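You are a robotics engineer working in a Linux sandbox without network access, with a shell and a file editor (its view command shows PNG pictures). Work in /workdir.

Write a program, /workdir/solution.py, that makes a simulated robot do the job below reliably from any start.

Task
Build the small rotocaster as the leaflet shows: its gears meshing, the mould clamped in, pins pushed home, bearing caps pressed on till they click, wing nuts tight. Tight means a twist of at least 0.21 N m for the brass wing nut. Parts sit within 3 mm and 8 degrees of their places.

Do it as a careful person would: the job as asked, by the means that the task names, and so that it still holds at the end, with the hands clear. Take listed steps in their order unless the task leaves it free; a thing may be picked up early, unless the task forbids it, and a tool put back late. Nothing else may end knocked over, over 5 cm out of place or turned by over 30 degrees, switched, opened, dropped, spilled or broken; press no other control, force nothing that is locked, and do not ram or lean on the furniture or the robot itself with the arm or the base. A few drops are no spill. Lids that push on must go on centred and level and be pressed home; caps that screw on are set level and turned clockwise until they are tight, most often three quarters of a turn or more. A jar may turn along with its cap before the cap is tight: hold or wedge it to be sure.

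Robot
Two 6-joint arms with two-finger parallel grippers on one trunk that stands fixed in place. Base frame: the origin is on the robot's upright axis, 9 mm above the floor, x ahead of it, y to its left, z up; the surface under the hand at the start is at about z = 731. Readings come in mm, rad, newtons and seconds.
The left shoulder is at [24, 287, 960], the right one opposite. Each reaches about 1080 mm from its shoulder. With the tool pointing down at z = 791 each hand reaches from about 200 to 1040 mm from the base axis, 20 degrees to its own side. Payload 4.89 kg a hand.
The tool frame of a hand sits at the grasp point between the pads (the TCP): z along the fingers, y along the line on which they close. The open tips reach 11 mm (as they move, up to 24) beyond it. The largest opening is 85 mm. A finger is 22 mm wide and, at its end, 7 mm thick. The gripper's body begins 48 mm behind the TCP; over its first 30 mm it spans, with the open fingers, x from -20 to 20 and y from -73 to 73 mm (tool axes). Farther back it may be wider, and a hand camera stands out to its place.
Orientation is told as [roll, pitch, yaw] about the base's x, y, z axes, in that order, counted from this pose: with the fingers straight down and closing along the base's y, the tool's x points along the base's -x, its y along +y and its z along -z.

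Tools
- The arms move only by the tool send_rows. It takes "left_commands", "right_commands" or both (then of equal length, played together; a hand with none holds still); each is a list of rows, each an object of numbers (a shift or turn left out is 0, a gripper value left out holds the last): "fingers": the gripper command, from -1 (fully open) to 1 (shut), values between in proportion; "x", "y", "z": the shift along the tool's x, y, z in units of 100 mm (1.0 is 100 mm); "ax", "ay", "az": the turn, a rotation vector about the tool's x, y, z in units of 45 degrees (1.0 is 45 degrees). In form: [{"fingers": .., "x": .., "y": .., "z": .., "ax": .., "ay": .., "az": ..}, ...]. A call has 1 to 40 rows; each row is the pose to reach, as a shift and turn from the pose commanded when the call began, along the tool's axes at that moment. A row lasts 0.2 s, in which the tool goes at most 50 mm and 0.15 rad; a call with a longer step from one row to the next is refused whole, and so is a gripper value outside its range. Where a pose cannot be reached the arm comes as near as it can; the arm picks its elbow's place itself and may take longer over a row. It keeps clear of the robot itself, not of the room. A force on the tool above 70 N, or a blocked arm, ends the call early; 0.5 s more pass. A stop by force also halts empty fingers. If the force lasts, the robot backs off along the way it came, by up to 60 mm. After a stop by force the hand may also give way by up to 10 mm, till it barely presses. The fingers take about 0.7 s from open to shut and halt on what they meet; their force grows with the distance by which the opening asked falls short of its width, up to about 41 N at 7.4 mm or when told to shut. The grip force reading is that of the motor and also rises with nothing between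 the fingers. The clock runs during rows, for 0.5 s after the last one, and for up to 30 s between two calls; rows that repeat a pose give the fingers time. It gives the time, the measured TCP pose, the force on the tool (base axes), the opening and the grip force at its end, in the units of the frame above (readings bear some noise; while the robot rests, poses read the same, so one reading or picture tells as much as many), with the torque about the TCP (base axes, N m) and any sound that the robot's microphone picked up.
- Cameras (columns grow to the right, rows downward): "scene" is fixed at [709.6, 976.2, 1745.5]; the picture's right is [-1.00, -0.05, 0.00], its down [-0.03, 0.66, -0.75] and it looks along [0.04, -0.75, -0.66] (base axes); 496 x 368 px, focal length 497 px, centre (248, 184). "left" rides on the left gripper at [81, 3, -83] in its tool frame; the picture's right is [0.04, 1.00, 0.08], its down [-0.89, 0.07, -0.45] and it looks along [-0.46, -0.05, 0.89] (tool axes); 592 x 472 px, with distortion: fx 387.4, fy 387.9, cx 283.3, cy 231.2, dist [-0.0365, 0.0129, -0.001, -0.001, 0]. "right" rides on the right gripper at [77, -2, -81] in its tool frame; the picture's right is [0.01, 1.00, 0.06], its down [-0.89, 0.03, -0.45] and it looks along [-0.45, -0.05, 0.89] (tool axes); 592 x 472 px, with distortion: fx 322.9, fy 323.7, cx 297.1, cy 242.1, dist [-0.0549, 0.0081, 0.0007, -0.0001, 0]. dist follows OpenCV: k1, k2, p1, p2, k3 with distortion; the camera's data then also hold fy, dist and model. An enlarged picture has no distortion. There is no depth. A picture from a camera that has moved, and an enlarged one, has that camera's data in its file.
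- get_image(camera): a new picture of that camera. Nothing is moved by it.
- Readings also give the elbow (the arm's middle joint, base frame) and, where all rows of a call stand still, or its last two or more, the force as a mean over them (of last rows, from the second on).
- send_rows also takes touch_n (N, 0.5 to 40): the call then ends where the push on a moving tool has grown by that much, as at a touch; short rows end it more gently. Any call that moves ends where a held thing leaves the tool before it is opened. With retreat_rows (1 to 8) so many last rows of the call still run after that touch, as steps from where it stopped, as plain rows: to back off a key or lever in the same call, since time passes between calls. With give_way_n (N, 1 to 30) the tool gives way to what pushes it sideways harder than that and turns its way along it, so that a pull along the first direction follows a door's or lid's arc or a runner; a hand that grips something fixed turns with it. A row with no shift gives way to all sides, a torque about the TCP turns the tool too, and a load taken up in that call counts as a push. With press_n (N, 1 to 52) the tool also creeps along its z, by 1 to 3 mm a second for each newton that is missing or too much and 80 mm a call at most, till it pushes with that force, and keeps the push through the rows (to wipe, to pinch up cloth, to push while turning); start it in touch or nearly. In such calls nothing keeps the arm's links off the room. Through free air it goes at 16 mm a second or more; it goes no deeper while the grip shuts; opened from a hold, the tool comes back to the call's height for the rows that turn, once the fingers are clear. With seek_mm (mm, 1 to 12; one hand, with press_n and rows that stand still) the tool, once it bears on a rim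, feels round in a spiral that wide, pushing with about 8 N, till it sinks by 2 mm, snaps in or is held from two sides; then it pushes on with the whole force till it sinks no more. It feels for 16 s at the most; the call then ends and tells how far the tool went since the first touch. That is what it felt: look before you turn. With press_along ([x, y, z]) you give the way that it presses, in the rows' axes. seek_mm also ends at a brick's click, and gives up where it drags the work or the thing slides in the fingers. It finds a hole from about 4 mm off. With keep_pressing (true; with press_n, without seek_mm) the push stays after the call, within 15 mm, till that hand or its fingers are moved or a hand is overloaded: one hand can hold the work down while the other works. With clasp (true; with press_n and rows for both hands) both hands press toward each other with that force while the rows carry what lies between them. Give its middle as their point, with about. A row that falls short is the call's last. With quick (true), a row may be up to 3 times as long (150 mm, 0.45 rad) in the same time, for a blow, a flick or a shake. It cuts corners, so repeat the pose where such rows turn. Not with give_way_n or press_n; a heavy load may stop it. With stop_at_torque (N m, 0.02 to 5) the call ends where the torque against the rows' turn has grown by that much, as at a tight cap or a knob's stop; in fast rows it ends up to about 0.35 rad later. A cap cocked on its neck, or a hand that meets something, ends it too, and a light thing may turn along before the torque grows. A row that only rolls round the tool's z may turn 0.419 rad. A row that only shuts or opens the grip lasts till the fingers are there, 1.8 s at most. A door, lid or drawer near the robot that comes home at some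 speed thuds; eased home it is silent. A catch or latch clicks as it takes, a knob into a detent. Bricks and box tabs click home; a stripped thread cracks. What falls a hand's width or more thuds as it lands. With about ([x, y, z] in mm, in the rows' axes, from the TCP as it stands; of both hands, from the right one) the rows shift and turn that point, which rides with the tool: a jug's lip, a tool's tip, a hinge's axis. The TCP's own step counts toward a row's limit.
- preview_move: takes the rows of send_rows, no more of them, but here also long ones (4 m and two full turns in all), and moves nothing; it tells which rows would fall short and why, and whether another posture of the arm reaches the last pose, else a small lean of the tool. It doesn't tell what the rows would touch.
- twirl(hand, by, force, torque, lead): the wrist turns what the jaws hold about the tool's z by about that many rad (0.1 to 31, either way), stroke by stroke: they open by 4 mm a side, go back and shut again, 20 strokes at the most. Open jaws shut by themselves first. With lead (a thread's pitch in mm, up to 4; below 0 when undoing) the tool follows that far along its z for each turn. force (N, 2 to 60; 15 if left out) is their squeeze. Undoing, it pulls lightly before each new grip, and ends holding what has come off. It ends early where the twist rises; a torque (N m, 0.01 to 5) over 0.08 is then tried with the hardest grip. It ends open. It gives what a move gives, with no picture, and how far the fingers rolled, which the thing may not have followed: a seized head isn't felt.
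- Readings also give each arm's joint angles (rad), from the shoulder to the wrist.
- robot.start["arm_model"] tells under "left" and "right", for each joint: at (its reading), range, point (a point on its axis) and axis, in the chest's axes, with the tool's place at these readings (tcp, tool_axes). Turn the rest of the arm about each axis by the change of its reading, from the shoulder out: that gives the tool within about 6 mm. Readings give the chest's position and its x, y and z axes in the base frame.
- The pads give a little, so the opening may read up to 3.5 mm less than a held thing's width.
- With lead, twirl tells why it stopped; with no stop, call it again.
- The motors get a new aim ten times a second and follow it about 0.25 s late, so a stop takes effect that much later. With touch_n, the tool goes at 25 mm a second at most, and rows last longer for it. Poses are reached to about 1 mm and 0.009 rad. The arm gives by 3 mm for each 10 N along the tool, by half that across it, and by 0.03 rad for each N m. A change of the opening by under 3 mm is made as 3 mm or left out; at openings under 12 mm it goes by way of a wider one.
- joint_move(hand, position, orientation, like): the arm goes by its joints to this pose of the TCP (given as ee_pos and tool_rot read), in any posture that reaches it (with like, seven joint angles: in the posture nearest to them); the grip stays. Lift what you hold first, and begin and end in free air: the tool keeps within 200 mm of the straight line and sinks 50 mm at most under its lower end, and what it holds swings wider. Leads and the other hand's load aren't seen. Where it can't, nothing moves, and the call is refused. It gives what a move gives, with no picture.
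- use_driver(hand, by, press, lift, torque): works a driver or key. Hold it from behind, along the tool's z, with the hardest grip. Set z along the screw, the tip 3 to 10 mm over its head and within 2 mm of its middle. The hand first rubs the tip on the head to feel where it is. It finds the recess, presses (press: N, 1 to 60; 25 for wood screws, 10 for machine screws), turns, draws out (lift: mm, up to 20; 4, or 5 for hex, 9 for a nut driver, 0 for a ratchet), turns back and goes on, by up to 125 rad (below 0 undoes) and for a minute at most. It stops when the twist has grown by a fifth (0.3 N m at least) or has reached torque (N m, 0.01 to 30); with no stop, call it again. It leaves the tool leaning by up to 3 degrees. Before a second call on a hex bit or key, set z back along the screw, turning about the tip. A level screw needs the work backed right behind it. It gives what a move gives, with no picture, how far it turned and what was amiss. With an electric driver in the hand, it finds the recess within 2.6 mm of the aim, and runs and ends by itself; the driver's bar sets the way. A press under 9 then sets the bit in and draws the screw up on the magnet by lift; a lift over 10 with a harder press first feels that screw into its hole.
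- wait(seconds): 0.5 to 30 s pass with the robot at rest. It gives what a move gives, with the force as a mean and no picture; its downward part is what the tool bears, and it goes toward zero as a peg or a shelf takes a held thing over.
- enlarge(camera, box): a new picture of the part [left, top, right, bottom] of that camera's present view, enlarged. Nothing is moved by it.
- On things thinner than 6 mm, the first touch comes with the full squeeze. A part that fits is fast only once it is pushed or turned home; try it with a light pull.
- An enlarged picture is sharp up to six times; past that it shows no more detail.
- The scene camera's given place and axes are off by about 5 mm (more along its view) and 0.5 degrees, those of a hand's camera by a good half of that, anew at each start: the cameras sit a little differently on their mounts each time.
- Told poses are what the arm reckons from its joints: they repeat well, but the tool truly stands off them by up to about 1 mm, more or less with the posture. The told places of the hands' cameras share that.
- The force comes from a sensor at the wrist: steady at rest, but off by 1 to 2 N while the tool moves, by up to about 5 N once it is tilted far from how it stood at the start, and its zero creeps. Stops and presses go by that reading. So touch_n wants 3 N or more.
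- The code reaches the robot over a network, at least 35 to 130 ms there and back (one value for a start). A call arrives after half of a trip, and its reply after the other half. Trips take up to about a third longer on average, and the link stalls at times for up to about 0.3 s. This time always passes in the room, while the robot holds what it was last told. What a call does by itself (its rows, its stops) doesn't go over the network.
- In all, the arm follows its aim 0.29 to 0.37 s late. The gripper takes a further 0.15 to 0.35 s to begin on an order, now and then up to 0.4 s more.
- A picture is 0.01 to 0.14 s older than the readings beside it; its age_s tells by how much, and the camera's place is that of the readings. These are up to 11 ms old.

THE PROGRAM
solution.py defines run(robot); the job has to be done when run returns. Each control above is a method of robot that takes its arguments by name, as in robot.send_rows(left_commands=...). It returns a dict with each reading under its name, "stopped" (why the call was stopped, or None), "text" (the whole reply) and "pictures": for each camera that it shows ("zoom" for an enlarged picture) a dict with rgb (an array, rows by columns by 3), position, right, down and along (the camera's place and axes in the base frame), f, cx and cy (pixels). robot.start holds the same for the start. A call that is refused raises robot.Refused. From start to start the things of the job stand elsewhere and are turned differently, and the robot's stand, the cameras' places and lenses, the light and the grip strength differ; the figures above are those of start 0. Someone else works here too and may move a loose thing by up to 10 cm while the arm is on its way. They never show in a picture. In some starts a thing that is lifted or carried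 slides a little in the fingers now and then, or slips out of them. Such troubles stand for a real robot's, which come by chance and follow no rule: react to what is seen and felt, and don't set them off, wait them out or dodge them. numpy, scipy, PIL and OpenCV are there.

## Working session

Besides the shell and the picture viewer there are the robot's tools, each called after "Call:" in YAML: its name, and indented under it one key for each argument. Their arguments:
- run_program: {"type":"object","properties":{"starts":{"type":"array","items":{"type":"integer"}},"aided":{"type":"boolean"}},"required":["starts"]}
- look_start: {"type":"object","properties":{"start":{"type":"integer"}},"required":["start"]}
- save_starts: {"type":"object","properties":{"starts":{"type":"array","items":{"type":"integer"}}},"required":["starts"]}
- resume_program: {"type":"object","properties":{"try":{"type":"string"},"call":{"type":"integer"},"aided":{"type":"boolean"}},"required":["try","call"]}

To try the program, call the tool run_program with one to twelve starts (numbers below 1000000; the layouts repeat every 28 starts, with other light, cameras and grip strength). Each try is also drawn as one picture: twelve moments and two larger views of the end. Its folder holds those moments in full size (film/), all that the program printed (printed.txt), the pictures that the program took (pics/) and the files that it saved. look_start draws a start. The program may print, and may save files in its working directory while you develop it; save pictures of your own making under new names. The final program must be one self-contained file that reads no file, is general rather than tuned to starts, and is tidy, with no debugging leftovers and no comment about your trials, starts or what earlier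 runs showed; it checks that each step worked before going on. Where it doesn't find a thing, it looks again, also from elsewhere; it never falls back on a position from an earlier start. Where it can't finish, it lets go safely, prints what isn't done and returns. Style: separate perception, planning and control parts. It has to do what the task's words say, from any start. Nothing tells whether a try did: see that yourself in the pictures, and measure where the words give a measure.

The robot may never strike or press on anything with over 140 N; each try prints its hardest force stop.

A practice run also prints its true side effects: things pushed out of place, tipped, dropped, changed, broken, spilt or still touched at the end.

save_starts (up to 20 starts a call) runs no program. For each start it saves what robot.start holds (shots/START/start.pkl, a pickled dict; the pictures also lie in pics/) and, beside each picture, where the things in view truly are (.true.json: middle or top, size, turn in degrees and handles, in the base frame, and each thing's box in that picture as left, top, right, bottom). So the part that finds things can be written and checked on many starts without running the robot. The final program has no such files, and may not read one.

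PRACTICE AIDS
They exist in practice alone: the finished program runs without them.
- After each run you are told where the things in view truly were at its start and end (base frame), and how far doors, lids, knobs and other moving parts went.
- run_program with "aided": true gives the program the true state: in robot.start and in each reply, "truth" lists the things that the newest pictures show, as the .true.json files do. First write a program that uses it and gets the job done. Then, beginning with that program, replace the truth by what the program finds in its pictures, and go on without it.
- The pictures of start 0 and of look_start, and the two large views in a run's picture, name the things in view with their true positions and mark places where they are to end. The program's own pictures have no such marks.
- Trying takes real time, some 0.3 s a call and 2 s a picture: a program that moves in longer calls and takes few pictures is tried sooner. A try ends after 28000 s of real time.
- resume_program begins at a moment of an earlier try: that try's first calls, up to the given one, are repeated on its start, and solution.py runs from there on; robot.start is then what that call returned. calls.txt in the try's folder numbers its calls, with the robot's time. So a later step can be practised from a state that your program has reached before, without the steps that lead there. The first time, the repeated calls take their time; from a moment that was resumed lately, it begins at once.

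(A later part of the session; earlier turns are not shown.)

```bash
cd /workdir && cat src/55_grasps.py src/57_steps.py
```

```text
# ======================================================================================================================
# Planning: grasps, and places to set parts down
# ======================================================================================================================

APPROACH, LIFT = 55.0, 30.0
TIP_ROOM = 1.3
BRACING_WIDTH = 32.0


@dataclass
class Grasps:
    """Ways to hold a part: the tool's poses in its frame, the widths held and how poor each is.

    With a skew, the hand comes turned about the upright, and the closing fingers turn the part into line.
    """
    frames: np.ndarray
    widths: np.ndarray
    costs: np.ndarray
    points: np.ndarray
    skews: np.ndarray

    def __getitem__(self, index):
        return Grasps(self.frames[index], self.widths[index], self.costs[index], self.points[index], self.skews[index])

    def tools(self, frame, skewed=False):
        tools = frame @ self.frames
        if skewed:
            pivots, spins = apply(frame, self.points), turns(self.skews[..., None] * Z)
            tools[..., :3, 3] -= pivots
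            tools[..., :3, :] = spins @ tools[..., :3, :]
            tools[..., :3, 3] += pivots
        return tools

    def lowest(self, frame):
        """The height of the gripper's lowest point for each grasp on a part at the frame."""
        tools = self.tools(frame)
        heights = tools[:, 2, 3].copy()
        for width in np.unique(self.widths):
            corners = gripper_boxes(round(width)).corners.reshape(-1, 3)
            heights[self.widths == width] += (tools[self.widths == width, 2, :3] @ corners.T).min(1)
        return heights


@lru_cache(maxsize=None)
def all_grasps(name, scale, skews, offsets):
    pinches = {}
    for pinch, same in itertools.product(KIT[name].pinches, Part(name, scale, np.eye(4)).same_poses(np.eye(4))):
        point, axis = apply(same, np.multiply(pinch.point, scale)), same[:3, :3] @ pinch.axis
        pinches[tuple(np.r_[point, np.abs(axis)].round(1))] = replace(pinch, point=point, axis=axis)
    rows = []
    for pinch, side, angle in itertools.product(pinches.values(), SIDES, range(0, 360, 10)):
        closing = side * pinch.axis
        pointing = turn(angle * DEG * closing) @ frame_along(closing)[:, 0]
        axes = np.stack([cross(closing, pointing), closing, pointing], 1)
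        depths, width = [depth for depth in (11, 8, 6, 4, 2, 0, -2.5) if depth >= pinch.depth], pinch.width * scale
        for depth, skew, offset in itertools.product(depths, skews, offsets):
            rows.append((pose(pinch.point + axes @ (offset, 0, depth - tip_reach(width)), axes), width,
                         pinch.cost + (11 - depth + abs(offset)) / 6 + 12 * abs(skew), pinch.point, skew))
    return Grasps(*map(np.array, zip(*rows)))


def grasps_of(part, skews=(0.0,), offsets=(0,)):
    return all_grasps(part.name, round(part.scale, 4), skews, offsets)


@dataclass
class Station:
    """A grasp at work in one place: the part's pose, the tool's, the opening for coming and going, and its cost."""
    frame: np.ndarray
    tool: np.ndarray
    opening: float
    cost: float


@dataclass
class Transfer:
    """How an arm takes a part and where it puts it: into a seat, or else aside."""
    arm: object
    part: Part
    grasp: Grasps
    pick: Station
    put: Station
    seat: Seat = None

    @property
    def cost(self):
        return self.grasp.costs + self.pick.cost + self.put.cost


@dataclass
class Place:
    """A pose at which an arm is to take or leave a part, which leaves or comes by the lead.

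    The hand needs so much room there, may lean and roll so far, and hold widths in a range. A lasting place must
    still be within reach once the whole machine stands.
    """
    world: World
    arm: object
    part: Part
    frame: np.ndarray
    lead: np.ndarray
    is_pick: bool = False
    is_lasting: bool = False
    room: float = 2.5
    lean: float = np.pi / 2
    roll: float = np.pi
    widths: tuple = (0, WIDEST)

    @cached_property
    def obstacles(self):
        to_come = [working_room(self.world.base.at(self.world.site), with_hands=False)] * self.is_lasting
        return Boxes.join([self.world.obstacles([self.part], with_table=False), *to_come])

    def costs(self, grasps):
        """What each grasp costs here, by the arm's reach and the table alone."""
        model, tools = self.arm.model, grasps.tools(self.frame, self.is_pick)
        led = tools.copy()
        led[:, :3, 3] += self.lead
        sound = ((grasps.lowest(self.frame) > self.world.floor + TIP_ROOM) & (model.slack(led) > 0)
                 & (model.slack(backed_off(tools, APPROACH)) > 0) & (-tools[:, 2, 2] > np.cos(self.lean) - 1e-3)
                 & (model.roll(tools) < self.roll) & (grasps.widths == np.clip(grasps.widths, *self.widths)))
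        return np.where(sound, strain(model, tools) + self.arm.dislike(tools), np.inf)

    def station(self, grasp, cost):
        """The grasp at work here, or None where there is no room for it."""
        tool, own = grasp.tools(self.frame, self.is_pick), self.part.at(self.frame).boxes
        if gripper_boxes(round(grasp.widths + 3)).moved(grasp.frames).gap(self.part.shape.boxes, 2) < 0.5:
            return None
        skew = abs(grasp.skews) * self.is_pick
        if skew and self.part.at(tool @ inverse(grasp.frames)).boxes.gap(self.obstacles, 6) < 5:
            return None
        for spare in (18, 11, 6, 4):
            opening = grasp.widths / np.cos(skew) + 22 * np.tan(skew) + spare
            if opening > WIDEST or gripper_boxes(round(opening)).moved(tool).gap(own, 3) < 1.5:
                continue
            if all(self.arm.body(at, opening).gap(self.obstacles, 5) > self.room for at in (
                    tool, backed_off(tool, APPROACH / 2), backed_off(tool, APPROACH), shifted(tool, self.lead))):
                return Station(self.frame, tool, opening, cost)
        return None

    def best(self, grasps, most):
        """The cheapest grasps that have room here, one for each way of pointing, with their stations."""
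        costs, chosen = self.costs(grasps), {}
        for k in np.argsort(costs + grasps.costs)[:min(np.isfinite(costs).sum(), 1500)]:
            key = tuple(np.r_[grasps.frames[k, :3, 1:3].ravel(), grasps.skews[k]].round(2))
            if len(chosen) < most and key not in chosen and (station := self.station(grasps[k], costs[k])):
                chosen[key] = k, station
        return grasps[[k for k, _ in chosen.values()]], [station for _, station in chosen.values()]


def pick_place(world, arm, part, is_lasting=False):
    return Place(world, arm, part, part.pose, LIFT * Z, is_pick=True, is_lasting=is_lasting)


def standing_grasps(part, skews=(0.0,)):
    """The grasps with which the part can stand upright on the table."""
    grasps = grasps_of(part, skews)
    return grasps[grasps.lowest(laid_down(part, np.eye(3), np.zeros(3)).pose) > TIP_ROOM]


def stays_in_reach(world, arms, part):
    """Whether the part can still be taken once the whole machine stands."""
    return any(pick_place(world, arm, part, is_lasting=True).best(grasps_of(part), 1)[1] for arm in arms)


def seat_places(world, arm, part, seat):
    host = world.host(seat)
    if seat.backing and seat.direction(host)[1] * arm.model.side > 0:
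        return []
    lead = -seat.direction(host) * (seat.depth + 20)
    limits = {"lean": 0.05, "roll": -1.8, "widths": (10, 20)} if seat.name == "wing nut" else {"lean": 1.0}
    return [Place(world, arm, part, frame, lead, room=1.2, **limits) for frame in seat.poses(part, host)]


def cheapest_transfer(pairs, seat=None, limit=7.5, tries=700):
    """The cheapest transfer among pairs of places to pick from and to put at, or None."""
    part = pairs[0][0].part
    grasps = grasps_of(part)
    costs = np.array([(pick.costs(grasps), put.costs(grasps)) for pick, put in pairs])
    totals = costs.sum(1) + grasps.costs
    for index in np.argsort(totals, axis=None)[:min((totals < limit).sum(), tries)]:
        pair, k = np.unravel_index(index, totals.shape)
        pick = pairs[pair][0].station(grasps[k], costs[pair, 0, k])
        put = pick and pairs[pair][1].station(grasps[k], costs[pair, 1, k])
        if put:
            return Transfer(pairs[pair][0].arm, part, grasps[k], pick, put, seat)
    return None


def transfer_to_seat(world, arms, part, seat):
    pairs = [(pick_place(world, arm, part), put) for arm in arms for put in seat_places(world, arm, part, seat)]
    return cheapest_transfer(pairs, seat)


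def transfer_along_table(world, arms, part, frame):
    return cheapest_transfer([[Place(world, arm, part, end, Z) for end in (part.pose, frame)] for arm in arms])


def has_room(world, arm, tool):
    """Whether the arm can take a pose without touching anything but its load."""
    return arm.model.slack(tool) > 0 and arm.body(tool).gap(world.obstacles([arm.held]), 2) > -0.5


def way_from_under(world, arm):
    """The shortest shift along the table after which the held part can be lifted without catching on anything."""
    obstacles = world.obstacles([arm.held], with_table=False)
    load = Boxes.join([arm.held.boxes, gripper_boxes(round(arm.width)).moved(arm.tool)])
    least = load.gap(obstacles, 1) - 1
    ways = [distance * turn(angle * DEG * Z)[0] for distance in (0, 15, 35, 60) for angle in range(0, 360, 20)]
    return next((way for way in ways if all(load.moved(pose(step)).gap(obstacles, 1) > least for step in np.r_[
        np.linspace(0, way, 8), np.linspace(way, way + LIFT * Z, 8)])), ways[0])


def bracing(world, transfer):
    """The station at which the other arm's finger tips stand right behind the seat's backing, or None."""
    arm, way = transfer.arm.other, transfer.seat.direction(world.host(transfer.seat))
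    touch = apply(world.base.pose, np.multiply(transfer.seat.backing, world.scale)) + 1.5 * way
    obstacles = Boxes.join([world.obstacles([transfer.part]), transfer.arm.body(transfer.put.tool)])
    stations = []
    for lean, skew, side in itertools.product(range(20, 61, 10), (0, 10, -10, 20, -20), SIDES):
        closing = side * turn(skew * DEG * way) @ unit(cross(Z, way))
        pointing = turn(lean * DEG * side * closing) @ cross(side * closing, way)
        tool = pose(touch - tip_reach(BRACING_WIDTH) * pointing + 11 * cross(pointing, side * closing),
                    np.stack([cross(closing, pointing), closing, pointing], 1))
        if all(arm.model.slack(at) > 0 and arm.body(at, BRACING_WIDTH).gap(obstacles, 5) > 2.5
               for at in (shifted(tool, back * way) for back in (3, 15, LIFT))):
            stations.append(Station(world.base.pose, tool, BRACING_WIDTH, strain(arm.model, tool)))
    return min(stations, key=lambda station: station.cost, default=None)


def free_spots(world, part, toward, attitude=np.eye(3), is_lasting=True):
    """Yields lists of poses at which the part can stand apart from all else, those near a point first.

    A spot that needn't last may lie in the room for the work, and for a small part in the middle of the base.
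    """
    others = world.obstacles([part], with_table=False)
    kept_free = Boxes.join([swept_room(world.base, world.site), working_room(world.base.at(world.site))])
    places = np.array([(x, y, world.floor) for x in range(560, 1020, 25) for y in range(-900, 901, 25)])
    crowded = world.table.covered(world.besides(part), 30)
    places = places[~crowded[tuple(world.table.grid.index(places).T)] & (world.table.room_at(places[:, None]) > 40)]
    places = [(place, others) for place in sorted(places, key=lambda place: norm(place[:2] - toward[:2]))]
    if not is_lasting and part.shape.radius < 40:
        places.insert(0, (apply(world.base.pose, 20 * world.scale * Z), world.obstacles([part, world.base], False)))
    rim, apart = 25 if attitude[2, 2] > 0.95 else 80, 28 if part.shape.radius < 110 else 15
    for position, others in places:
        spots = [laid_down(part, turn(yaw * DEG * Z) @ attitude, position) for yaw in range(0, 360, 30)]
        spots = [spot.pose for spot in spots if world.table.room_at(spot.corners) > rim
                 and (not is_lasting or spot.boxes.gap(kept_free) > 12) and spot.boxes.gap(others) > apart]
        if spots:
            yield spots


def resting_attitude(part, grip, width):
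    """The attitude nearest to upright in which a part can be let down on the table with a grip."""
    for tilt, same in itertools.product(np.linspace(0, np.pi, 37), part.same_poses(np.eye(4))):
        closing, pointing = (same @ grip)[:3, 1:3].T
        attitude = turn(tilt * unit(cross(pointing, -Z) + 1e-3 * closing)) @ same[:3, :3]
        tool = laid_down(part, attitude, np.zeros(3)).pose @ grip
        if tool[2, 2] < -0.4 and gripper_boxes(round(width)).moved(tool).reach(-Z) < 7:
            break
    return attitude


def disorder(part, attitude):
    """How far from upright a part is in an attitude, and above all once it has fallen from there onto a face."""
    ups = np.array([frame[2, :3] for frame in part.same_poses(pose(rotation=attitude))])
    up = ups[ups[:, 2].argmax()]
    fallen = unit((unit(up / (part.shape.high - part.shape.low))) ** 5)
    return np.arccos(np.clip([up[2], fallen[2]], -1, 1)) @ (0.3, 0.7)


def resting_station(world, arm, part, grip, width):
    """A station at which the arm can let the part down as nearly upright as the grip allows, or None."""
    obstacles, opening = world.obstacles([part], with_table=False), min(WIDEST, width + 12)
    attitude, toward = resting_attitude(part, grip, width), np.r_[720, part.centre[1]]
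    for spots in itertools.islice(free_spots(world, part, toward, attitude), 150):
        frame = min(spots, key=lambda spot: strain(arm.model, spot @ grip))
        tool = frame @ grip
        tool = shifted(tool, max(0, world.floor + TIP_ROOM + arm.body(tool, opening).reach(-Z),
                                 world.floor + TIP_ROOM + arm.body(tool, width).reach(-Z)) * Z)
        if all(arm.model.slack(at) > 10 and arm.body(at, opening).gap(obstacles, 6) > 5
               for at in (tool, shifted(tool, LIFT * Z), backed_off(tool, APPROACH))):
            return Station(frame, tool, opening, 0)
    return None


def transfer_over(world, arms, part):
    """A transfer that turns a fallen part as far toward upright as one grip can, and leaves the rest to its weight."""
    options = []
    for arm in arms:
        grasps, stations = pick_place(world, arm, part).best(grasps_of(part, offsets=(0, 8, -8)), 40)
        for k, station in enumerate(stations):
            tilt = disorder(part, resting_attitude(part, grasps.frames[k], grasps.widths[k]))
            options.append((station.cost + grasps.costs[k] + 8 * tilt, arm, grasps[k], station))
    for _, arm, grasp, station in sorted(options, key=lambda option: option[0])[:5]:
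        if put := resting_station(world, arm, part, grasp.frames, grasp.widths):
            return Transfer(arm, part, grasp, station, put)
    return None


def transfer_aside(world, arms, part, seat=None):
    """A transfer to a free spot on the table: one from which the part can go to the seat, or else a handy one."""
    def choices(places, grasps, most):
        return [entry for place in places if (entry := (place.arm, *place.best(grasps, most)))[2]]

    def cheapest(entries, spot):
        options = []
        for arm, grasps, stations in entries:
            place = Place(world, arm, part, spot, LIFT * Z, is_lasting=not seat, room=4)
            options += [(cost + grasps.costs[k] + stations[k].cost, place, grasps[k], stations[k], cost)
                        for k, cost in enumerate(place.costs(grasps)) if cost < np.inf]
        for _, place, grasp, station, cost in sorted(options, key=lambda option: option[0])[:6]:
            if there := place.station(grasp, cost):
                return Transfer(place.arm, part, grasp, station, there)
        return None

    part.pose = max(part.same_poses(part.pose), key=lambda frame: frame[2, 2].round(1))
    plain, starts = standing_grasps(part), [pick_place(world, arm, part) for arm in arms]
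    picks = choices(starts, plain, 60) or choices(starts, standing_grasps(part, (-0.25, 0.25, -0.5, 0.5)), 60)
    sequels = seat and choices([place for arm in arms for place in seat_places(world, arm, part, seat)], plain, 20)
    if not picks or seat and not sequels:
        return None
    best, least = None, np.inf
    toward = np.r_[700, 0] if seat else np.r_[min(part.centre[0], 750), part.centre[1]]
    for count, spots in enumerate(free_spots(world, part, toward, is_lasting=not seat)):
        for spot in spots:
            first = cheapest(picks, spot)
            second = first and first.cost < least and (cheapest(sequels, spot) if seat else first.put)
            if second and first.cost + second.cost + count / 20 < least:
                best, least = first, first.cost + second.cost + count / 20
        if least < 4 + count / 3:
            break
    return best


def working_room(base, with_hands=True):
    """The room that the machine takes up, with that of the hands at work on its ends."""
    solids = [box(356, 206, (0, 250)), box(356, 256, (90, 250))]
    if with_hands:
        solids += [box(440, 90, (26, 70)), box(520, 60, (26, 70)), box(540, 110, (70, 110)), box(590, 190, (110, 250))]
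    boxes = Boxes.of(solids)
    return replace(boxes, centres=boxes.centres * base.scale, halves=boxes.halves * base.scale).moved(base.pose)


def swept_room(base, site):
    return Boxes.join([working_room(base.at(between(base.pose, site, share)), False) for share in np.linspace(0, 1, 5)])
# ======================================================================================================================
# Planning: the order of the transfers, and the machine's site
# ======================================================================================================================

def parts_in(world, room):
    return sorted((part for part in world.loose() if part.boxes.gap(room, 2) < 0), key=lambda part: -part.shape.radius)


def freeing_transfers(world, arms, parts, seat=None):
    """Yields transfers that take one of the parts to a free spot, or else one of their neighbours."""
    yield from (transfer_aside(world, arms, part, seat) for part in parts)
    yield from (transfer_over(world, arms, part) for part in parts if not part.is_upright)
    for other in sorted(world.loose(), key=lambda other: other.shape.radius):
        if other not in parts and any(other.boxes.gap(part.boxes) < 15 for part in parts):
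            yield transfer_aside(world, arms, other)
    yield from (transfer_over(world, arms, part) for part in parts if part.is_upright)


def tidying_transfers(world, arms, seat):
    """Yields transfers for the parts that are in the way of the work, or would get out of reach."""
    stranded = (part for part in world.loose() if part.name != seat.name and not stays_in_reach(world, arms, part))
    for part in itertools.chain(parts_in(world, working_room(world.base)), stranded):
        if world.moved.count(part.name) < 3 * part.kind.count and not world.has_gone_in(part):
            yield transfer_aside(world, arms, part) or not part.is_upright and transfer_over(world, arms, part)


def transfers_for(world, arms, seat):
    """Yields transfers that get the work on toward filling a seat, the best first; None for each that is impossible."""
    way_to_site = 0 if world.built else norm(world.base.corners - world.base.at(world.site).corners).max()
    if way_to_site > 25:
        if blockers := parts_in(world, swept_room(world.base, world.site)):
            yield from freeing_transfers(world, arms, blockers)
        else:
            yield transfer_along_table(world, arms, world.base, world.site)
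        if way_to_site > 70:
            return
    world.site = world.base.pose
    started = [part for part in world.loose(seat.name) if seat.guides(part, world.host(seat))]
    parts = started or [part for part in world.loose(seat.name) if not world.has_gone_in(part)]
    direct = min(filter(None, (transfer_to_seat(world, arms, part, seat) for part in parts)),
                 key=lambda transfer: transfer.cost, default=None)
    yield from (transfer for transfer in tidying_transfers(world, arms, seat)
                if not (transfer and direct and transfer.part is direct.part))
    yield direct
    if not started:
        yield from freeing_transfers(world, arms, parts, seat)


def next_transfer(world, arms, seat):
    return next(filter(None, transfers_for(world, arms, seat)), None)


def rehearse(world, arms, site):
    """Goes through the job in the mind, with the base drawn to a site, and tells what it costs."""
    world, cost = copy.deepcopy(world), 0
    world.site = site
    for seat in SEATS:
        while seat not in world.built and world.loose(seat.name) and world.host(seat):
            transfer = next_transfer(world, arms, seat)
            if not transfer or len(world.moved) > 20 or transfer.seat and seat.backing and not bracing(world, transfer):
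                return 1000 * (len(SEATS) - len(world.built))
            transfer.part.pose = transfer.put.frame
            cost += transfer.cost ** 2 / 8
            if transfer.seat:
                world.built[seat] = transfer.part
            elif transfer.part is not world.base:
                world.moved.append(transfer.part.name)
                cost += 1 + (transfer.part.shape.radius / 60) ** 2
    return cost


def likely_sites(world, arms):
    """Poses for the base, the crank's end to the left, as (rough cost, unease of the arms there, pose)."""
    studs, ends = (world.scale * np.array([point, np.multiply(point, (-1, -1, 1))])
                   for point in ((0, 47, 230), (200, 0, 150)))
    for x, y, yaw in itertools.product(range(660, 881, 20), range(-250, 251, 25), range(70, 111, 5)):
        site = pose((x, y, world.floor), turn(yaw * DEG * Z))
        slack = min(*(max(arm.model.slack(tool_down(stud)) for arm in arms) for stud in apply(site, studs)),
                    *(arm.model.slack(tool_down(end)) + 15 for arm, end in zip(arms, apply(site, ends))))
        if slack > 25 and world.table.room_at(world.base.at(site).corners) > 20:
            unease = max(0, 90 - slack) / 25 + ((y + 40) / 120) ** 2 + ((yaw - 90) / 20) ** 2
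            blockers = parts_in(world, Boxes.join([swept_room(world.base, site), working_room(world.base.at(site))]))
            yield unease + sum(0.6 + (part.shape.radius / 70) ** 2 for part in blockers), unease, site


def choose_site(world, arms):
    """Rehearses the job for some unlike sites, and gives the one at which it goes best."""
    tried = []
    for _, unease, site in sorted(likely_sites(world, arms), key=lambda entry: entry[0]):
        if all(norm(world.base.at(site).corners - world.base.at(other).corners).max() > 50 for _, other in tried):
            tried.append((2 * unease + rehearse(world, arms, site), site))
            trace("site", site[:2, 3], np.arctan2(site[1, 0], site[0, 0]) / DEG, unease, tried[-1][0])
        if len(tried) > 12 or sum(cost < 1000 for cost, _ in tried) > 2:
            break
    return min(tried, key=lambda entry: entry[0], default=(0, world.base.pose))[1]
```

```bash
cd /workdir && cat src/60_control.py src/65_looking.py
```

```text
# ======================================================================================================================
# Control: the arms
# ======================================================================================================================

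MOST_ROWS = 40


def steps_between(start, goal, shift=ROW_SHIFT, angle=ROW_TURN):
    """Poses, one to a row, on the straight way from the start to the goal."""
    way = difference(goal, start)
    count = int(max(norm(way[:3]) / shift, norm(way[3:]) / angle)) + 1
    return [between(start, goal, (k + 1) / count) for k in range(count)]


class Arm:
    """One arm with its gripper and its camera. The aim is its commanded pose, the tool its measured one."""

    def __init__(self, rig, hand):
        self.rig, self.hand = rig, hand
        self.model = ArmModel(hand, rig.robot.start)
        self.held, self.hold, self.dropped = None, None, None
        self.whim = np.zeros((3, 3))
        self.read(rig.robot.start)
        self.aim = self.tool
        self.camera = Camera()
        self.lens = View(rig.robot.start["pictures"][hand], self.camera, None)
        self.mount = inverse(self.tool) @ self.lens.told

    def read(self, reply):
        self.tool = tool_down(reply[f"{self.hand}_ee_pos"], *reply[f"{self.hand}_tool_rot"])
        self.width = reply[f"{self.hand}_width"]
        self.force = np.array(reply.get(f"{self.hand}_mean force", reply[f"{self.hand}_wrist_force"]))
        self.torque = np.array(reply[f"{self.hand}_wrist_torque"])
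        self.carry_along()

    def carry_along(self):
        if self.held:
            self.held.pose = self.tool @ self.hold

    def take(self, part):
        """Notes that the part, as it now stands, rides with the tool."""
        self.held, self.hold = part, inverse(self.tool) @ part.pose

    @property
    def roll(self):
        return self.model.roll(self.tool)

    @property
    def other(self):
        return next(arm for arm in self.rig.arms if arm is not self)

    @property
    def eye(self):
        return (self.tool @ self.mount)[:3, 3]

    def faces(self, point):
        """Whether the point is near the middle of the camera's view."""
        return unit(apply(inverse(self.tool @ self.mount), point))[2] > 0.99

    def dislike(self, tools):
        """A cost by the tool's attitude. Its whim is drawn anew after a setback, so that a new try goes another way."""
        return np.sum(tools[..., :3, :3] * self.whim, (-2, -1))

    def body(self, tool=None, width=None):
        tool, width = self.tool if tool is None else tool, self.width if width is None else width
        return Boxes.join([gripper_boxes(round(width)).moved(tool), self.model.links(tool)])

    def rows(self, poses, opening=None):
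        rows = []
        for frame in poses:
            step = inverse(self.aim) @ frame
            values = np.r_[step[:3, 3] / 100, turn_vector(step[:3, :3]) / (45 * DEG)]
            rows.append(dict(zip(("x", "y", "z", "ax", "ay", "az"), values.tolist())))
            if opening is not None:
                rows[-1]["fingers"] = float(np.clip(1 - 2 * opening / WIDEST, -1, 1))
        return rows

    def follow(self, poses, opening=None, rest=0, **options):
        """Goes through the poses, one to a row, and rests for some rows. Tells why it was stopped, if it was."""
        return self.rig.follow({self: poses + poses[-1:] * rest}, opening, **options)

    def move(self, goal, speed=ROW_SHIFT, **options):
        """Takes the aim straight to the goal, at so many mm a row."""
        return self.follow(steps_between(self.aim, goal, speed, min(ROW_TURN, speed / 150)), **options)

    def steer(self, goal, speed=15, rest=2, **options):
        """Takes the measured tool, which must be at rest, straight to the goal."""
        self.aim = self.tool
        return self.move(goal, speed, rest=rest, **options)

    def settle(self, goal, point, way, tolerance=0.3):
        """Steers to the goal, and comes anew till a point in the tool's frame is true across the way.

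        The arm leaves out very small changes and lands a little differently each time.
        """
        self.steer(goal)
        for count in range(8):
            off = difference(goal, self.tool, point)[:3]
            if norm(cross(off, way)) < tolerance * (1 + count / 8):
                break
            aim = shifted(self.aim, 0.6 * off)
            self.follow([shifted(aim, 2 - 3 * way)] * 2 + [aim], rest=1)

    def way_left(self, home, way):
        return way @ difference(home, self.tool)[:3]

    def advance(self, home, way, beyond, **options):
        """Goes slowly along a way, without any change across it, to a little beyond a pose."""
        return self.shift(way * (self.way_left(home, way) + beyond), 2, **options)

    def align(self, home, way):
        """Takes the tool onto the line along which it goes home, no deeper than it is."""
        self.steer(shifted(home, -self.way_left(home, way) * way), 5)

    def seek(self, way):
        """Feels round for the hole on whose rim the held part bears."""
        self.follow([self.aim] * 3, press_n=10, seek_mm=4, press_along=(way @ self.aim[:3, :3]).tolist())
        trace("seek", self.rig.robot.text)
        self.aim = self.tool

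    def push(self, home, way, force, until=None):
        """Pushes home ever harder, up to a force or till a sound is heard, and eases off. Tells if it was heard."""
        free, heard = self.force, bool(until) and until in self.rig.heard
        for _ in range(30):
            load = free - self.force
            if heard or load @ way > force or self.way_left(home, way) < -7:
                break
            give = 0.1 * cross(way, cross(way, load))
            self.shift(way * np.clip(0.4 * (force - load @ way), 1.5, 5) + give, 3, rest=1)
            heard = bool(until) and until in self.rig.heard
        trace("pushed", free - self.force, heard)
        for _ in range(8):
            if (load := (free - self.force) @ way) > 6:
                self.shift(-0.27 * load * way, 5, rest=1)
        return heard

    def draw(self, way, force):
        """Pulls the held part along a way, with no more than a force, and tells whether it came along."""
        start, free = self.aim, self.force
        if stopped := self.shift(way, 10, touch_n=force):
            self.move(start, 10, rest=1)
        trace("drawn", free - self.force, bool(stopped))
        return not stopped

    def spin(self, angle, speed, **options):
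        """Rolls the tool about its own axis, by so many rad a row."""
        angles = np.linspace(0, angle, int(np.ceil(abs(angle) / speed)) + 1)[1:]
        return self.follow([self.aim @ pose(rotation=turn(step * Z)) for step in angles], **options)

    def shift(self, way, speed=15, **options):
        return self.move(shifted(self.aim, way), speed, **options)

    def set_fingers(self, opening):
        return self.follow([self.aim] * 2, opening)

    def look(self, points=None, margin=12.0):
        """A view of all that the camera sees, or one enlarged about the given points."""
        low, high = np.zeros(2), self.lens.size
        if points is not None:
            local = apply(inverse(self.tool @ self.mount @ self.camera.frame), points)
            scale = self.lens.focal / np.maximum(local[:, 2:], 20)
            low, high = (np.clip(pick((local[:, :2] + way * margin) * scale, 0) + self.lens.middle, 0, self.lens.size)
                         for pick, way in ((np.min, -1), (np.max, 1)))
            half = self.lens.size * max(*((high - low) / self.lens.size), 1 / 6) / 2
            middle = np.clip((low + high) / 2, half, self.lens.size - half)
            low, high = middle - half, middle + half
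        reply = self.rig.robot.enlarge(camera=self.hand, box=[round(float(v)) for v in (*low, *high)])
        picture = reply["pictures"]["zoom"]
        self.tool = camera_frame(picture) @ inverse(self.mount)
        self.carry_along()
        return View(picture, self.camera, Boxes.join([arm.body() for arm in self.rig.arms]))


class Rig:
    """The robot with its two arms."""

    def __init__(self, robot):
        self.robot = robot
        self.arms = [Arm(self, hand) for hand in HANDS]
        self.heard = ""

    def call(self, control, **arguments):
        try:
            reply = getattr(self.robot, control)(**arguments)
        except self.robot.Refused as refusal:
            raise Setback(f"the robot refused a move: {refusal}") from refusal
        for arm in self.arms:
            arm.read(reply)
        self.heard = reply["text"].partition("heard:")[2]
        trace("reply", reply["stopped"], self.heard)
        for arm in self.arms:
            if arm.held and (arm.width < 2 or f"({arm.hand} hand): the held thing left" in reply["text"]):
                arm.held, arm.dropped, arm.aim = None, arm.held, arm.tool
                raise Setback(f"the {arm.dropped.name} has slipped out of the fingers")
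        return reply["stopped"]

    def follow(self, ways, opening=None, **options):
        """Plays the arms' lists of poses together."""
        length = max(map(len, ways.values()))
        for first in range(0, length, MOST_ROWS):
            pieces = {arm: (way + way[-1:] * (length - len(way)))[first:first + MOST_ROWS] for arm, way in ways.items()}
            stopped = self.call("send_rows", **options,
                                **{f"{arm.hand}_commands": arm.rows(piece, opening) for arm, piece in pieces.items()})
            for arm, piece in pieces.items():
                arm.aim = arm.tool if stopped else piece[-1]
            if stopped:
                return stopped
        return None
# ======================================================================================================================
# Control: going places and looking
# ======================================================================================================================

# Poses of the left tool, mirrored for the right one, from which the table is looked over: place and told angles.
SURVEY = [
    (735, 140, 1090, 0, 10, 0), (835, 150, 1055, 0, -3, 0), (840, 400, 1055, 0, -3, 0), (840, 650, 1055, 0, -3, 0),
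    (735, 650, 1090, 0, 10, 0), (735, 390, 1090, 0, 10, 0), (640, 330, 980, 0, -45, 0), (740, 330, 990, 0, 0, 95),
    (760, 330, 990, 0, 0, 160), (740, 400, 990, -15, 0, -90), (760, 260, 1000, 25, 15, 0),
]


def survey(rig):
    """Looks the table over with both hands' cameras."""
    views = []
    for stop in SURVEY:
        ways = {}
        for arm in rig.arms:
            side = arm.model.side
            x, y, z, *angles = np.multiply(stop, (1, side, 1, side * DEG, DEG, side * DEG))
            goal = tool_down((x, y, z), *angles)
            ways[arm] = glide(arm.model, arm.aim, goal) + [goal] * 3
        if rig.follow(ways):
            raise Setback("an arm was stopped while the table was looked over")
        views += [arm.look() for arm in rig.arms]
    return views


class Scout:
    """Takes the arms from place to place, and keeps what is known of the parts up to date."""

    def __init__(self, arms, world):
        self.arms, self.world = arms, world

    def try_travel(self, arm, goal, opening=None, roundabout=True):
        """Takes the arm to the goal if there is a clear way, and tells whether there was."""
        route = Surroundings(self.world, arm).route(goal, opening, roundabout)
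        trace("route", self.world, arm, goal, opening, route)
        if route and (stopped := arm.follow(route, opening, rest=2)):
            raise Setback(f"the {arm.hand} arm was stopped on its way: {stopped}")
        return bool(route)

    def park(self, arm):
        goal = parking_pose(arm, self.world.floor)
        return norm(difference(goal, arm.aim)) < 5 or self.try_travel(arm, goal)

    def travel(self, arm, goal, opening=None):
        """Takes the arm to the goal; unless there is a plain way, the other arm is first taken away."""
        if not self.try_travel(arm, goal, opening, roundabout=False):
            self.park(arm.other)
            if not self.try_travel(arm, goal, opening):
                raise Setback(f"there is no clear way for the {arm.hand} arm")

    def face(self, arm, focus, distance, worth):
        """Takes the arm's camera to a good place to see a point from, and tells whether it got there."""
        poses = viewing_poses(self.world, arm, focus, distance, worth)
        return any(self.try_travel(arm, tool) for tool in itertools.islice(poses, 6))

    def look_round(self, focus, spread, distance, count=3):
        """Views from several sides of what lies within a spread about a point."""
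        arm = min(self.arms, key=lambda arm: norm(arm.model.root - focus))
        self.park(arm.other)
        views, corners = [], focus + spread * np.r_[np.eye(3), -np.eye(3)]
        while len(views) < count:
            worth = searching_worth(self.world, focus, spread / 2, [view.eye for view in views])
            if not self.face(arm, focus, distance, worth):
                break
            views.append(arm.look(corners))
        return views

    def search(self, name, place):
        """Looks for a missing part round a place, and then closely at what seems to be it."""
        world = self.world
        views = self.look_round(np.r_[place[:2], world.floor + 35], 250, 400)
        trace("dump", world, name, place, views)
        if len(views) > 1:
            world.review(views)
            if part := world.spot(name, views, place):
                top = np.r_[part.centre[:2], part.boxes.reach(Z) - 2]
                world.add_stray(part, self.look_round(top, 1.3 * part.shape.radius, 200 + part.shape.radius) or views)

    def inspect(self):
        """Looks the machine over from all sides."""
        self.world.review(self.look_round(self.world.base.centre + 90 * Z, 220, 400, count=4))

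    def keep_track(self):
        """Glances about with both cameras, and looks for the parts that have gone, round where they were last."""
        world, views, sought = self.world, [arm.look() for arm in self.arms], []
        for part in world.loose():
            world.recheck(part, views)
        if not world.locate_machine(views):
            self.inspect()
        while part := next((lost for lost in world.lost if lost not in sought), None):
            sought.append(part)
            if part.name in world.missing() and len(sought) < 8:
                self.search(part.name, part.centre)
        world.lost = [part for part in world.lost if part.name in world.missing()]

    def search_all_over(self, name):
        for place in self.world.table.spread_places():
            if not self.world.loose(name):
                self.search(name, place)
        if not self.world.loose(name):
            raise Setback(f"the {name} wasn't found")
```

```bash
cd /workdir && cat src/70_skills.py
```

```text
# ======================================================================================================================
# Control: taking parts, setting them down and fitting them in
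# ======================================================================================================================

HOVER = 6.0
MOST_WEIGHT = 11.0
CAP_FORCE = 55.0
NUT_TWIST = 0.4
NUT_PITCH = 1.0
NUT_OPENING = 40.0


class Handler(Scout):
    """Moves parts about on the table."""

    def grip(self, transfer):
        """Closes the fingers on the part, once a close look has shown that it is still there."""
        arm, part, grasp = transfer.arm, transfer.part, transfer.grasp
        self.travel(arm, backed_off(transfer.pick.tool, APPROACH), transfer.pick.opening)
        self.world.confirm(part, arm.look(part.corners, 20))
        moved = difference(part.pose, transfer.pick.frame, grasp.points)
        if norm(moved[:3]) > 3 or norm(moved[3:]) > 0.1:
            raise Setback(f"the {part.name} has shifted")
        tool = grasp.tools(part.pose, skewed=True)
        if not (arm.steer(backed_off(tool, 35), rest=0) or arm.move(tool, touch_n=8)):
            arm.set_fingers(0)
            trace("grip", part.name, arm.hand, arm.width - grasp.widths, transfer.cost, grasp.costs, np.arccos(-0.99999 * tool[2, 2]) / DEG)
            if -3 < arm.width - grasp.widths < 2:
                part.pose = arm.tool @ inverse(grasp.frames)
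                return arm.take(part)
        self.release(arm, max(transfer.pick.opening, arm.width + 6))
        if part in self.world.loose():
            self.world.forget(part)
        raise Setback(f"the fingers didn't close properly on the {part.name}")

    def carry(self, transfer, lead):
        """Takes the part to where its way into its new place begins."""
        arm, part = transfer.arm, transfer.part
        self.grip(transfer)
        if not all(arm.draw(way, MOST_WEIGHT) for way in (way_from_under(self.world, arm), LIFT * Z) if way.any()):
            self.release(arm, transfer.pick.opening)
            self.world.forget(part)
            raise Setback(f"the {part.name} is caught on something")
        self.travel(arm, shifted(transfer.put.tool, lead))

    def back_off(self, arm):
        arm.move(within_reach(arm.model, backed_off(arm.aim, APPROACH)), rest=2)
        arm.aim = arm.tool

    def release(self, arm, opening):
        arm.held = None
        if arm.width < opening - 1:
            arm.set_fingers(opening)
        self.back_off(arm)

    def set_down(self, arm, station):
        """Lowers the held part, which may have slid in the fingers, till it touches the table, and lets go."""
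        part = arm.held
        if not arm.steer(shifted(station.tool, 16 * Z), rest=0, touch_n=5):
            arm.shift(-18 * Z, 2, touch_n=4)
        self.release(arm, station.opening)
        part.pose = station.frame
        if abs(part.pose[2, 2]) < 0.999:
            return self.world.forget(part)
        self.world.confirm(part, arm.look(part.corners, 20))

    def move_aside(self, transfer):
        self.world.moved.append(transfer.part.name)
        self.carry(transfer, LIFT * Z)
        self.set_down(transfer.arm, transfer.put)

    def put_away(self, arm):
        """Sets what the arm holds down on a free spot."""
        if not (station := resting_station(self.world, arm, arm.held, inverse(arm.hold), arm.width)):
            raise Setback(f"there is no place to set the {arm.held.name} down")
        self.travel(arm, shifted(station.tool, LIFT * Z))
        self.set_down(arm, station)

    def free_hands(self):
        for arm in self.arms:
            if arm.held:
                self.put_away(arm)
            if arm.dropped:
                trace("dropped", arm.dropped.name, arm.dropped.centre - Z * self.world.floor)
                if arm.dropped is not self.world.base:
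                    self.world.forget(arm.dropped)
                arm.dropped = None
                self.back_off(arm)

    def slide(self, transfer):
        """Draws a part over the table to its new place."""
        arm, part = transfer.arm, transfer.part
        self.park(arm.other)
        self.grip(transfer)
        stopped = arm.move(shifted(transfer.put.tool, Z), 8, touch_n=30)
        self.release(arm, transfer.put.opening)
        self.world.confirm(part, arm.look())
        if stopped:
            self.inspect()
            raise Setback(f"the {part.name} met something on its way")


class Fitter(Handler):
    """Builds parts onto the machine. While one hand brings a part, the other's camera watches from the side."""

    def watch(self, arm, part, seat):
        host = self.world.host(seat)
        worth = measuring_worth(self.world, arm, [part, host], seat.mouth(host))
        if not self.face(arm.other, seat.mouth(host), 260, worth):
            raise Setback(f"the {seat.name}'s seat can't be watched")

    def measure(self, arm, part, seat):
        """Finds the part, held or in its seat, and the machine in both hands' views. Tells whether that went well."""
        host = self.world.host(seat)
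        points = np.r_[part.corners, part.at(seat.frame(host)).corners]
        own, other = arm.look(points), arm.other.look(points)
        trace("dump", self.world, part, arm.tool if arm.held else SEATS.index(seat), own, other)
        guesses = guesses_in_hand(part, arm.tool) if arm.held else guesses_in_seat(part, seat, host)
        return self.world.measure(part, guesses, own, other)

    def home(self, arm, seat):
        """The tool's pose with the held part home."""
        return arm.held.nearest_pose(seat.poses(arm.held, self.world.host(seat))) @ inverse(arm.hold)

    def line_up(self, arm, seat):
        """Brings the held part right before its seat, and gives the tool's pose with the part home."""
        part, host = arm.held, self.world.host(seat)
        self.watch(arm, part, seat)
        for count in range(4):
            if not self.measure(arm, part, seat):
                raise Setback(f"the {part.name} and its seat weren't seen well")
            arm.take(part)
            home, way = self.home(arm, seat), seat.direction(host)
            goal = shifted(home, -way * (seat.depth * host.scale + HOVER))
            if not has_room(self.world, arm, home):
                raise Setback(f"the {part.name} has slid too far in the fingers")
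            nose = apply(inverse(home) @ seat.frame(host), np.multiply(seat.nose, host.scale))
            off = difference(arm.tool, goal, nose)
            trace("line up", off[:3], off[3:] / DEG)
            if count and norm(cross(off[:3], way)) < 0.45 and norm(off[3:]) < 0.01 + 0.5 / part.shape.radius:
                break
            arm.settle(goal, nose, way)
        return home

    @contextmanager
    def braced(self, transfer):
        """Keeps the other arm's finger tips behind the machine, if the seat has a backing that they can get at."""
        arm, way = transfer.arm.other, transfer.seat.direction(self.world.host(transfer.seat))
        station = transfer.seat.backing and bracing(self.world, transfer)
        if station and self.try_travel(arm, shifted(station.tool, LIFT * way), station.opening):
            arm.steer(station.tool, 6)
            yield
            arm.shift(LIFT * way)
        else:
            yield

    def enter(self, arm, seat, home, may_seek):
        """Takes the held part into its seat till it meets something, and tells whether it is past the rim."""
        way, depth = seat.direction(self.world.host(seat)), seat.depth * self.world.scale
        arm.advance(home, way, 1 if seat.name == "crank" else 2.5, touch_n=6)
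        trace("in", difference(arm.tool, home)[:3])
        if arm.way_left(home, way) < (depth + 3 if seat.name == "wing nut" else depth - min(5, depth / 2)):
            return True
        if may_seek and seat.name != "wing nut":
            arm.seek(way)
            arm.align(home, way)
            return self.enter(arm, seat, home, False)
        return False

    def make_fast(self, arm, seat, home):
        """Brings a part that has gone in all the way home."""
        way = seat.direction(self.world.host(seat))
        if seat.name.endswith("cap"):
            self.click(arm, home, way)
        elif seat.name == "wing nut":
            self.screw(arm, seat, 2 * np.pi * (arm.way_left(home, way) - 0.6) / NUT_PITCH)
        else:
            if seat.name == "pin" or arm.way_left(home, way) > 0.8:
                arm.push(home, way, 12)
            if arm.way_left(home, way) > 1.5:
                arm.push(home, way, 50 if seat.backing else 25)

    def click(self, arm, home, way):
        """Presses the held cap on till it clicks. One that stays silent is tried with a light pull.

        If that takes it off although it was right down, it is the wrong way up.
        """
        if arm.push(home, way, CAP_FORCE, until="snap"):
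            return
        cap, was_down = arm.held, arm.way_left(home, way) < 0.5
        if arm.draw(-LIFT * way, 5):
            if was_down:
                cap.pose = cap.turned(cap.pose, UPSIDE_DOWN)
                arm.take(cap)
            raise Setback(f"the {cap.name} doesn't click")

    def screw(self, arm, seat, angle):
        """Turns the held nut on by an angle, in strokes of half a turn. Ends where it is tight, and tells whether."""
        nut, stud = arm.held, seat.frame(self.world.host(seat))[:3, 3]
        self.park(arm.other)
        if nut.pose[2, 3] - stud[2] > 4:
            arm.shift(-2 * Z)
            angles = np.arange(0, max(0.1, ROLL_LIMIT - 0.1 - arm.roll), 0.13)
            arm.follow([nudged(arm.aim, np.r_[0, 0, 0, -step * Z], stud) for step in angles])
            angle -= angles[-1]
        arm.held, centred = None, np.r_[nut.centre[:2], stud[2] + 2 + tip_reach(arm.width)]
        arm.set_fingers(NUT_OPENING)
        arm.steer(arm.model.tool(centred, -Z, arm.roll))
        stopped = is_tight = False
        while angle > 0.3 and not is_tight:
            if arm.roll > ROLL_LIMIT - 1:
                arm.set_fingers(NUT_OPENING)
                arm.spin(-np.pi, 0.4)
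            if arm.width > NUT_OPENING - 5:
                arm.set_fingers(0)
            if arm.width < 10:
                break
            before = arm.roll
            is_tight = stopped and self.tighten(arm)
            if not is_tight:
                stopped = arm.spin(min(angle, ROLL_LIMIT - 0.1 - arm.roll), 0.3, stop_at_torque=0.08)
            angle -= max(arm.roll - before, 0.3)
        nut.pose = pose(stud, arm.tool[:3, :3] @ UPSIDE_DOWN @ turn(0.4 * bool(is_tight) * Z))
        arm.set_fingers(NUT_OPENING)
        return bool(is_tight)

    def tighten(self, arm):
        """Turns on in small steps. The pads slip on the hub of a seated nut till they meet its wings."""
        twists = []
        for count in range(18):
            arm.spin(0.035, 0.035, rest=1)
            twists.append(arm.torque[2])
            if twists[-1] > NUT_TWIST or count > 3 and max(twists[-3:]) < 0.045:
                break
        trace("twists", np.array(twists))
        return twists[-1] > NUT_TWIST

    def check_seated(self, arm, part, seat):
        """Looks how the part that the arm has let go sits, and counts it as built on if it is home."""
        world, host = self.world, self.world.host(seat)
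        world.built.pop(seat, None)
        if not arm.other.faces(seat.mouth(host)):
            self.watch(arm, part, seat)
        if not self.measure(arm, part, seat):
            world.forget(part)
            raise Setback(f"the {part.name} wasn't seen in its seat")
        trace("seated", part.name, seat.offset(part, host)[:3], seat.offset(part, host)[3:] / DEG)
        if not seat.holds(part, host):
            raise Setback(f"the {part.name} isn't home")
        world.built[seat] = part

    def insert(self, transfer, may_seek):
        """Lines the held part up and tells whether it went in. If so it is made fast and let go."""
        arm, seat = transfer.arm, transfer.seat
        home = self.line_up(arm, seat)
        before = arm.tool
        with self.braced(transfer):
            if has_entered := self.enter(arm, seat, home, may_seek):
                self.make_fast(arm, seat, home)
                self.release(arm, transfer.put.opening)
            else:
                arm.steer(before, 5)
        return has_entered

    def fit_in(self, transfer):
        """Takes the part to its seat and makes it fast there. Failing that, it is drawn back the way it came."""
        arm, seat = transfer.arm, transfer.seat
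        self.carry(transfer, -seat.direction(self.world.host(seat)) * (seat.depth + 20))
        start = arm.tool
        try:
            if not any(self.insert(transfer, may_seek=count or seat.backing) for count in range(3)):
                raise Setback(f"the {seat.name} didn't go in")
        finally:
            if arm.held:
                arm.steer(start, 5, touch_n=20)
        self.check_seated(arm, transfer.part, seat)

    def finish(self, transfer):
        """Grips a part that has gone part of the way into its seat, and brings it home."""
        arm, seat = transfer.arm, transfer.seat
        self.travel(arm, backed_off(transfer.pick.tool, APPROACH), transfer.pick.opening)
        with self.braced(transfer):
            self.grip(transfer)
            home = self.home(arm, seat)
            if seat.name != "wing nut" and not seat.backing:
                arm.align(home, -Z)
            self.make_fast(arm, seat, home)
            self.release(arm, transfer.pick.opening)
        self.check_seated(arm, transfer.part, seat)

    def ease_over(self, transfer, way):
        """Shifts a part of the machine, with all that is built onto it, within its play."""
        arm = transfer.arm
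        self.grip(transfer)
        goal = shifted(arm.tool, way)
        arm.steer(goal, 2)
        arm.shift(difference(goal, arm.tool)[:3] @ unit(way) * unit(way), 2, rest=2)
        trace("eased", way, difference(goal, arm.tool)[:3], arm.force)
        self.release(arm, transfer.pick.opening)
        for part in self.world.load_of(transfer.part)[1:]:
            part.pose = shifted(part.pose, way)

    def turn_tight(self, transfer):
        """Grips a nut that has been run down, and turns it till it is tight."""
        self.grip(transfer)
        is_tight = self.screw(transfer.arm, transfer.seat, 40)
        self.release(transfer.arm, NUT_OPENING)
        self.check_seated(transfer.arm, transfer.part, transfer.seat)
        if not is_tight:
            raise Setback("a wing nut didn't get tight")
```

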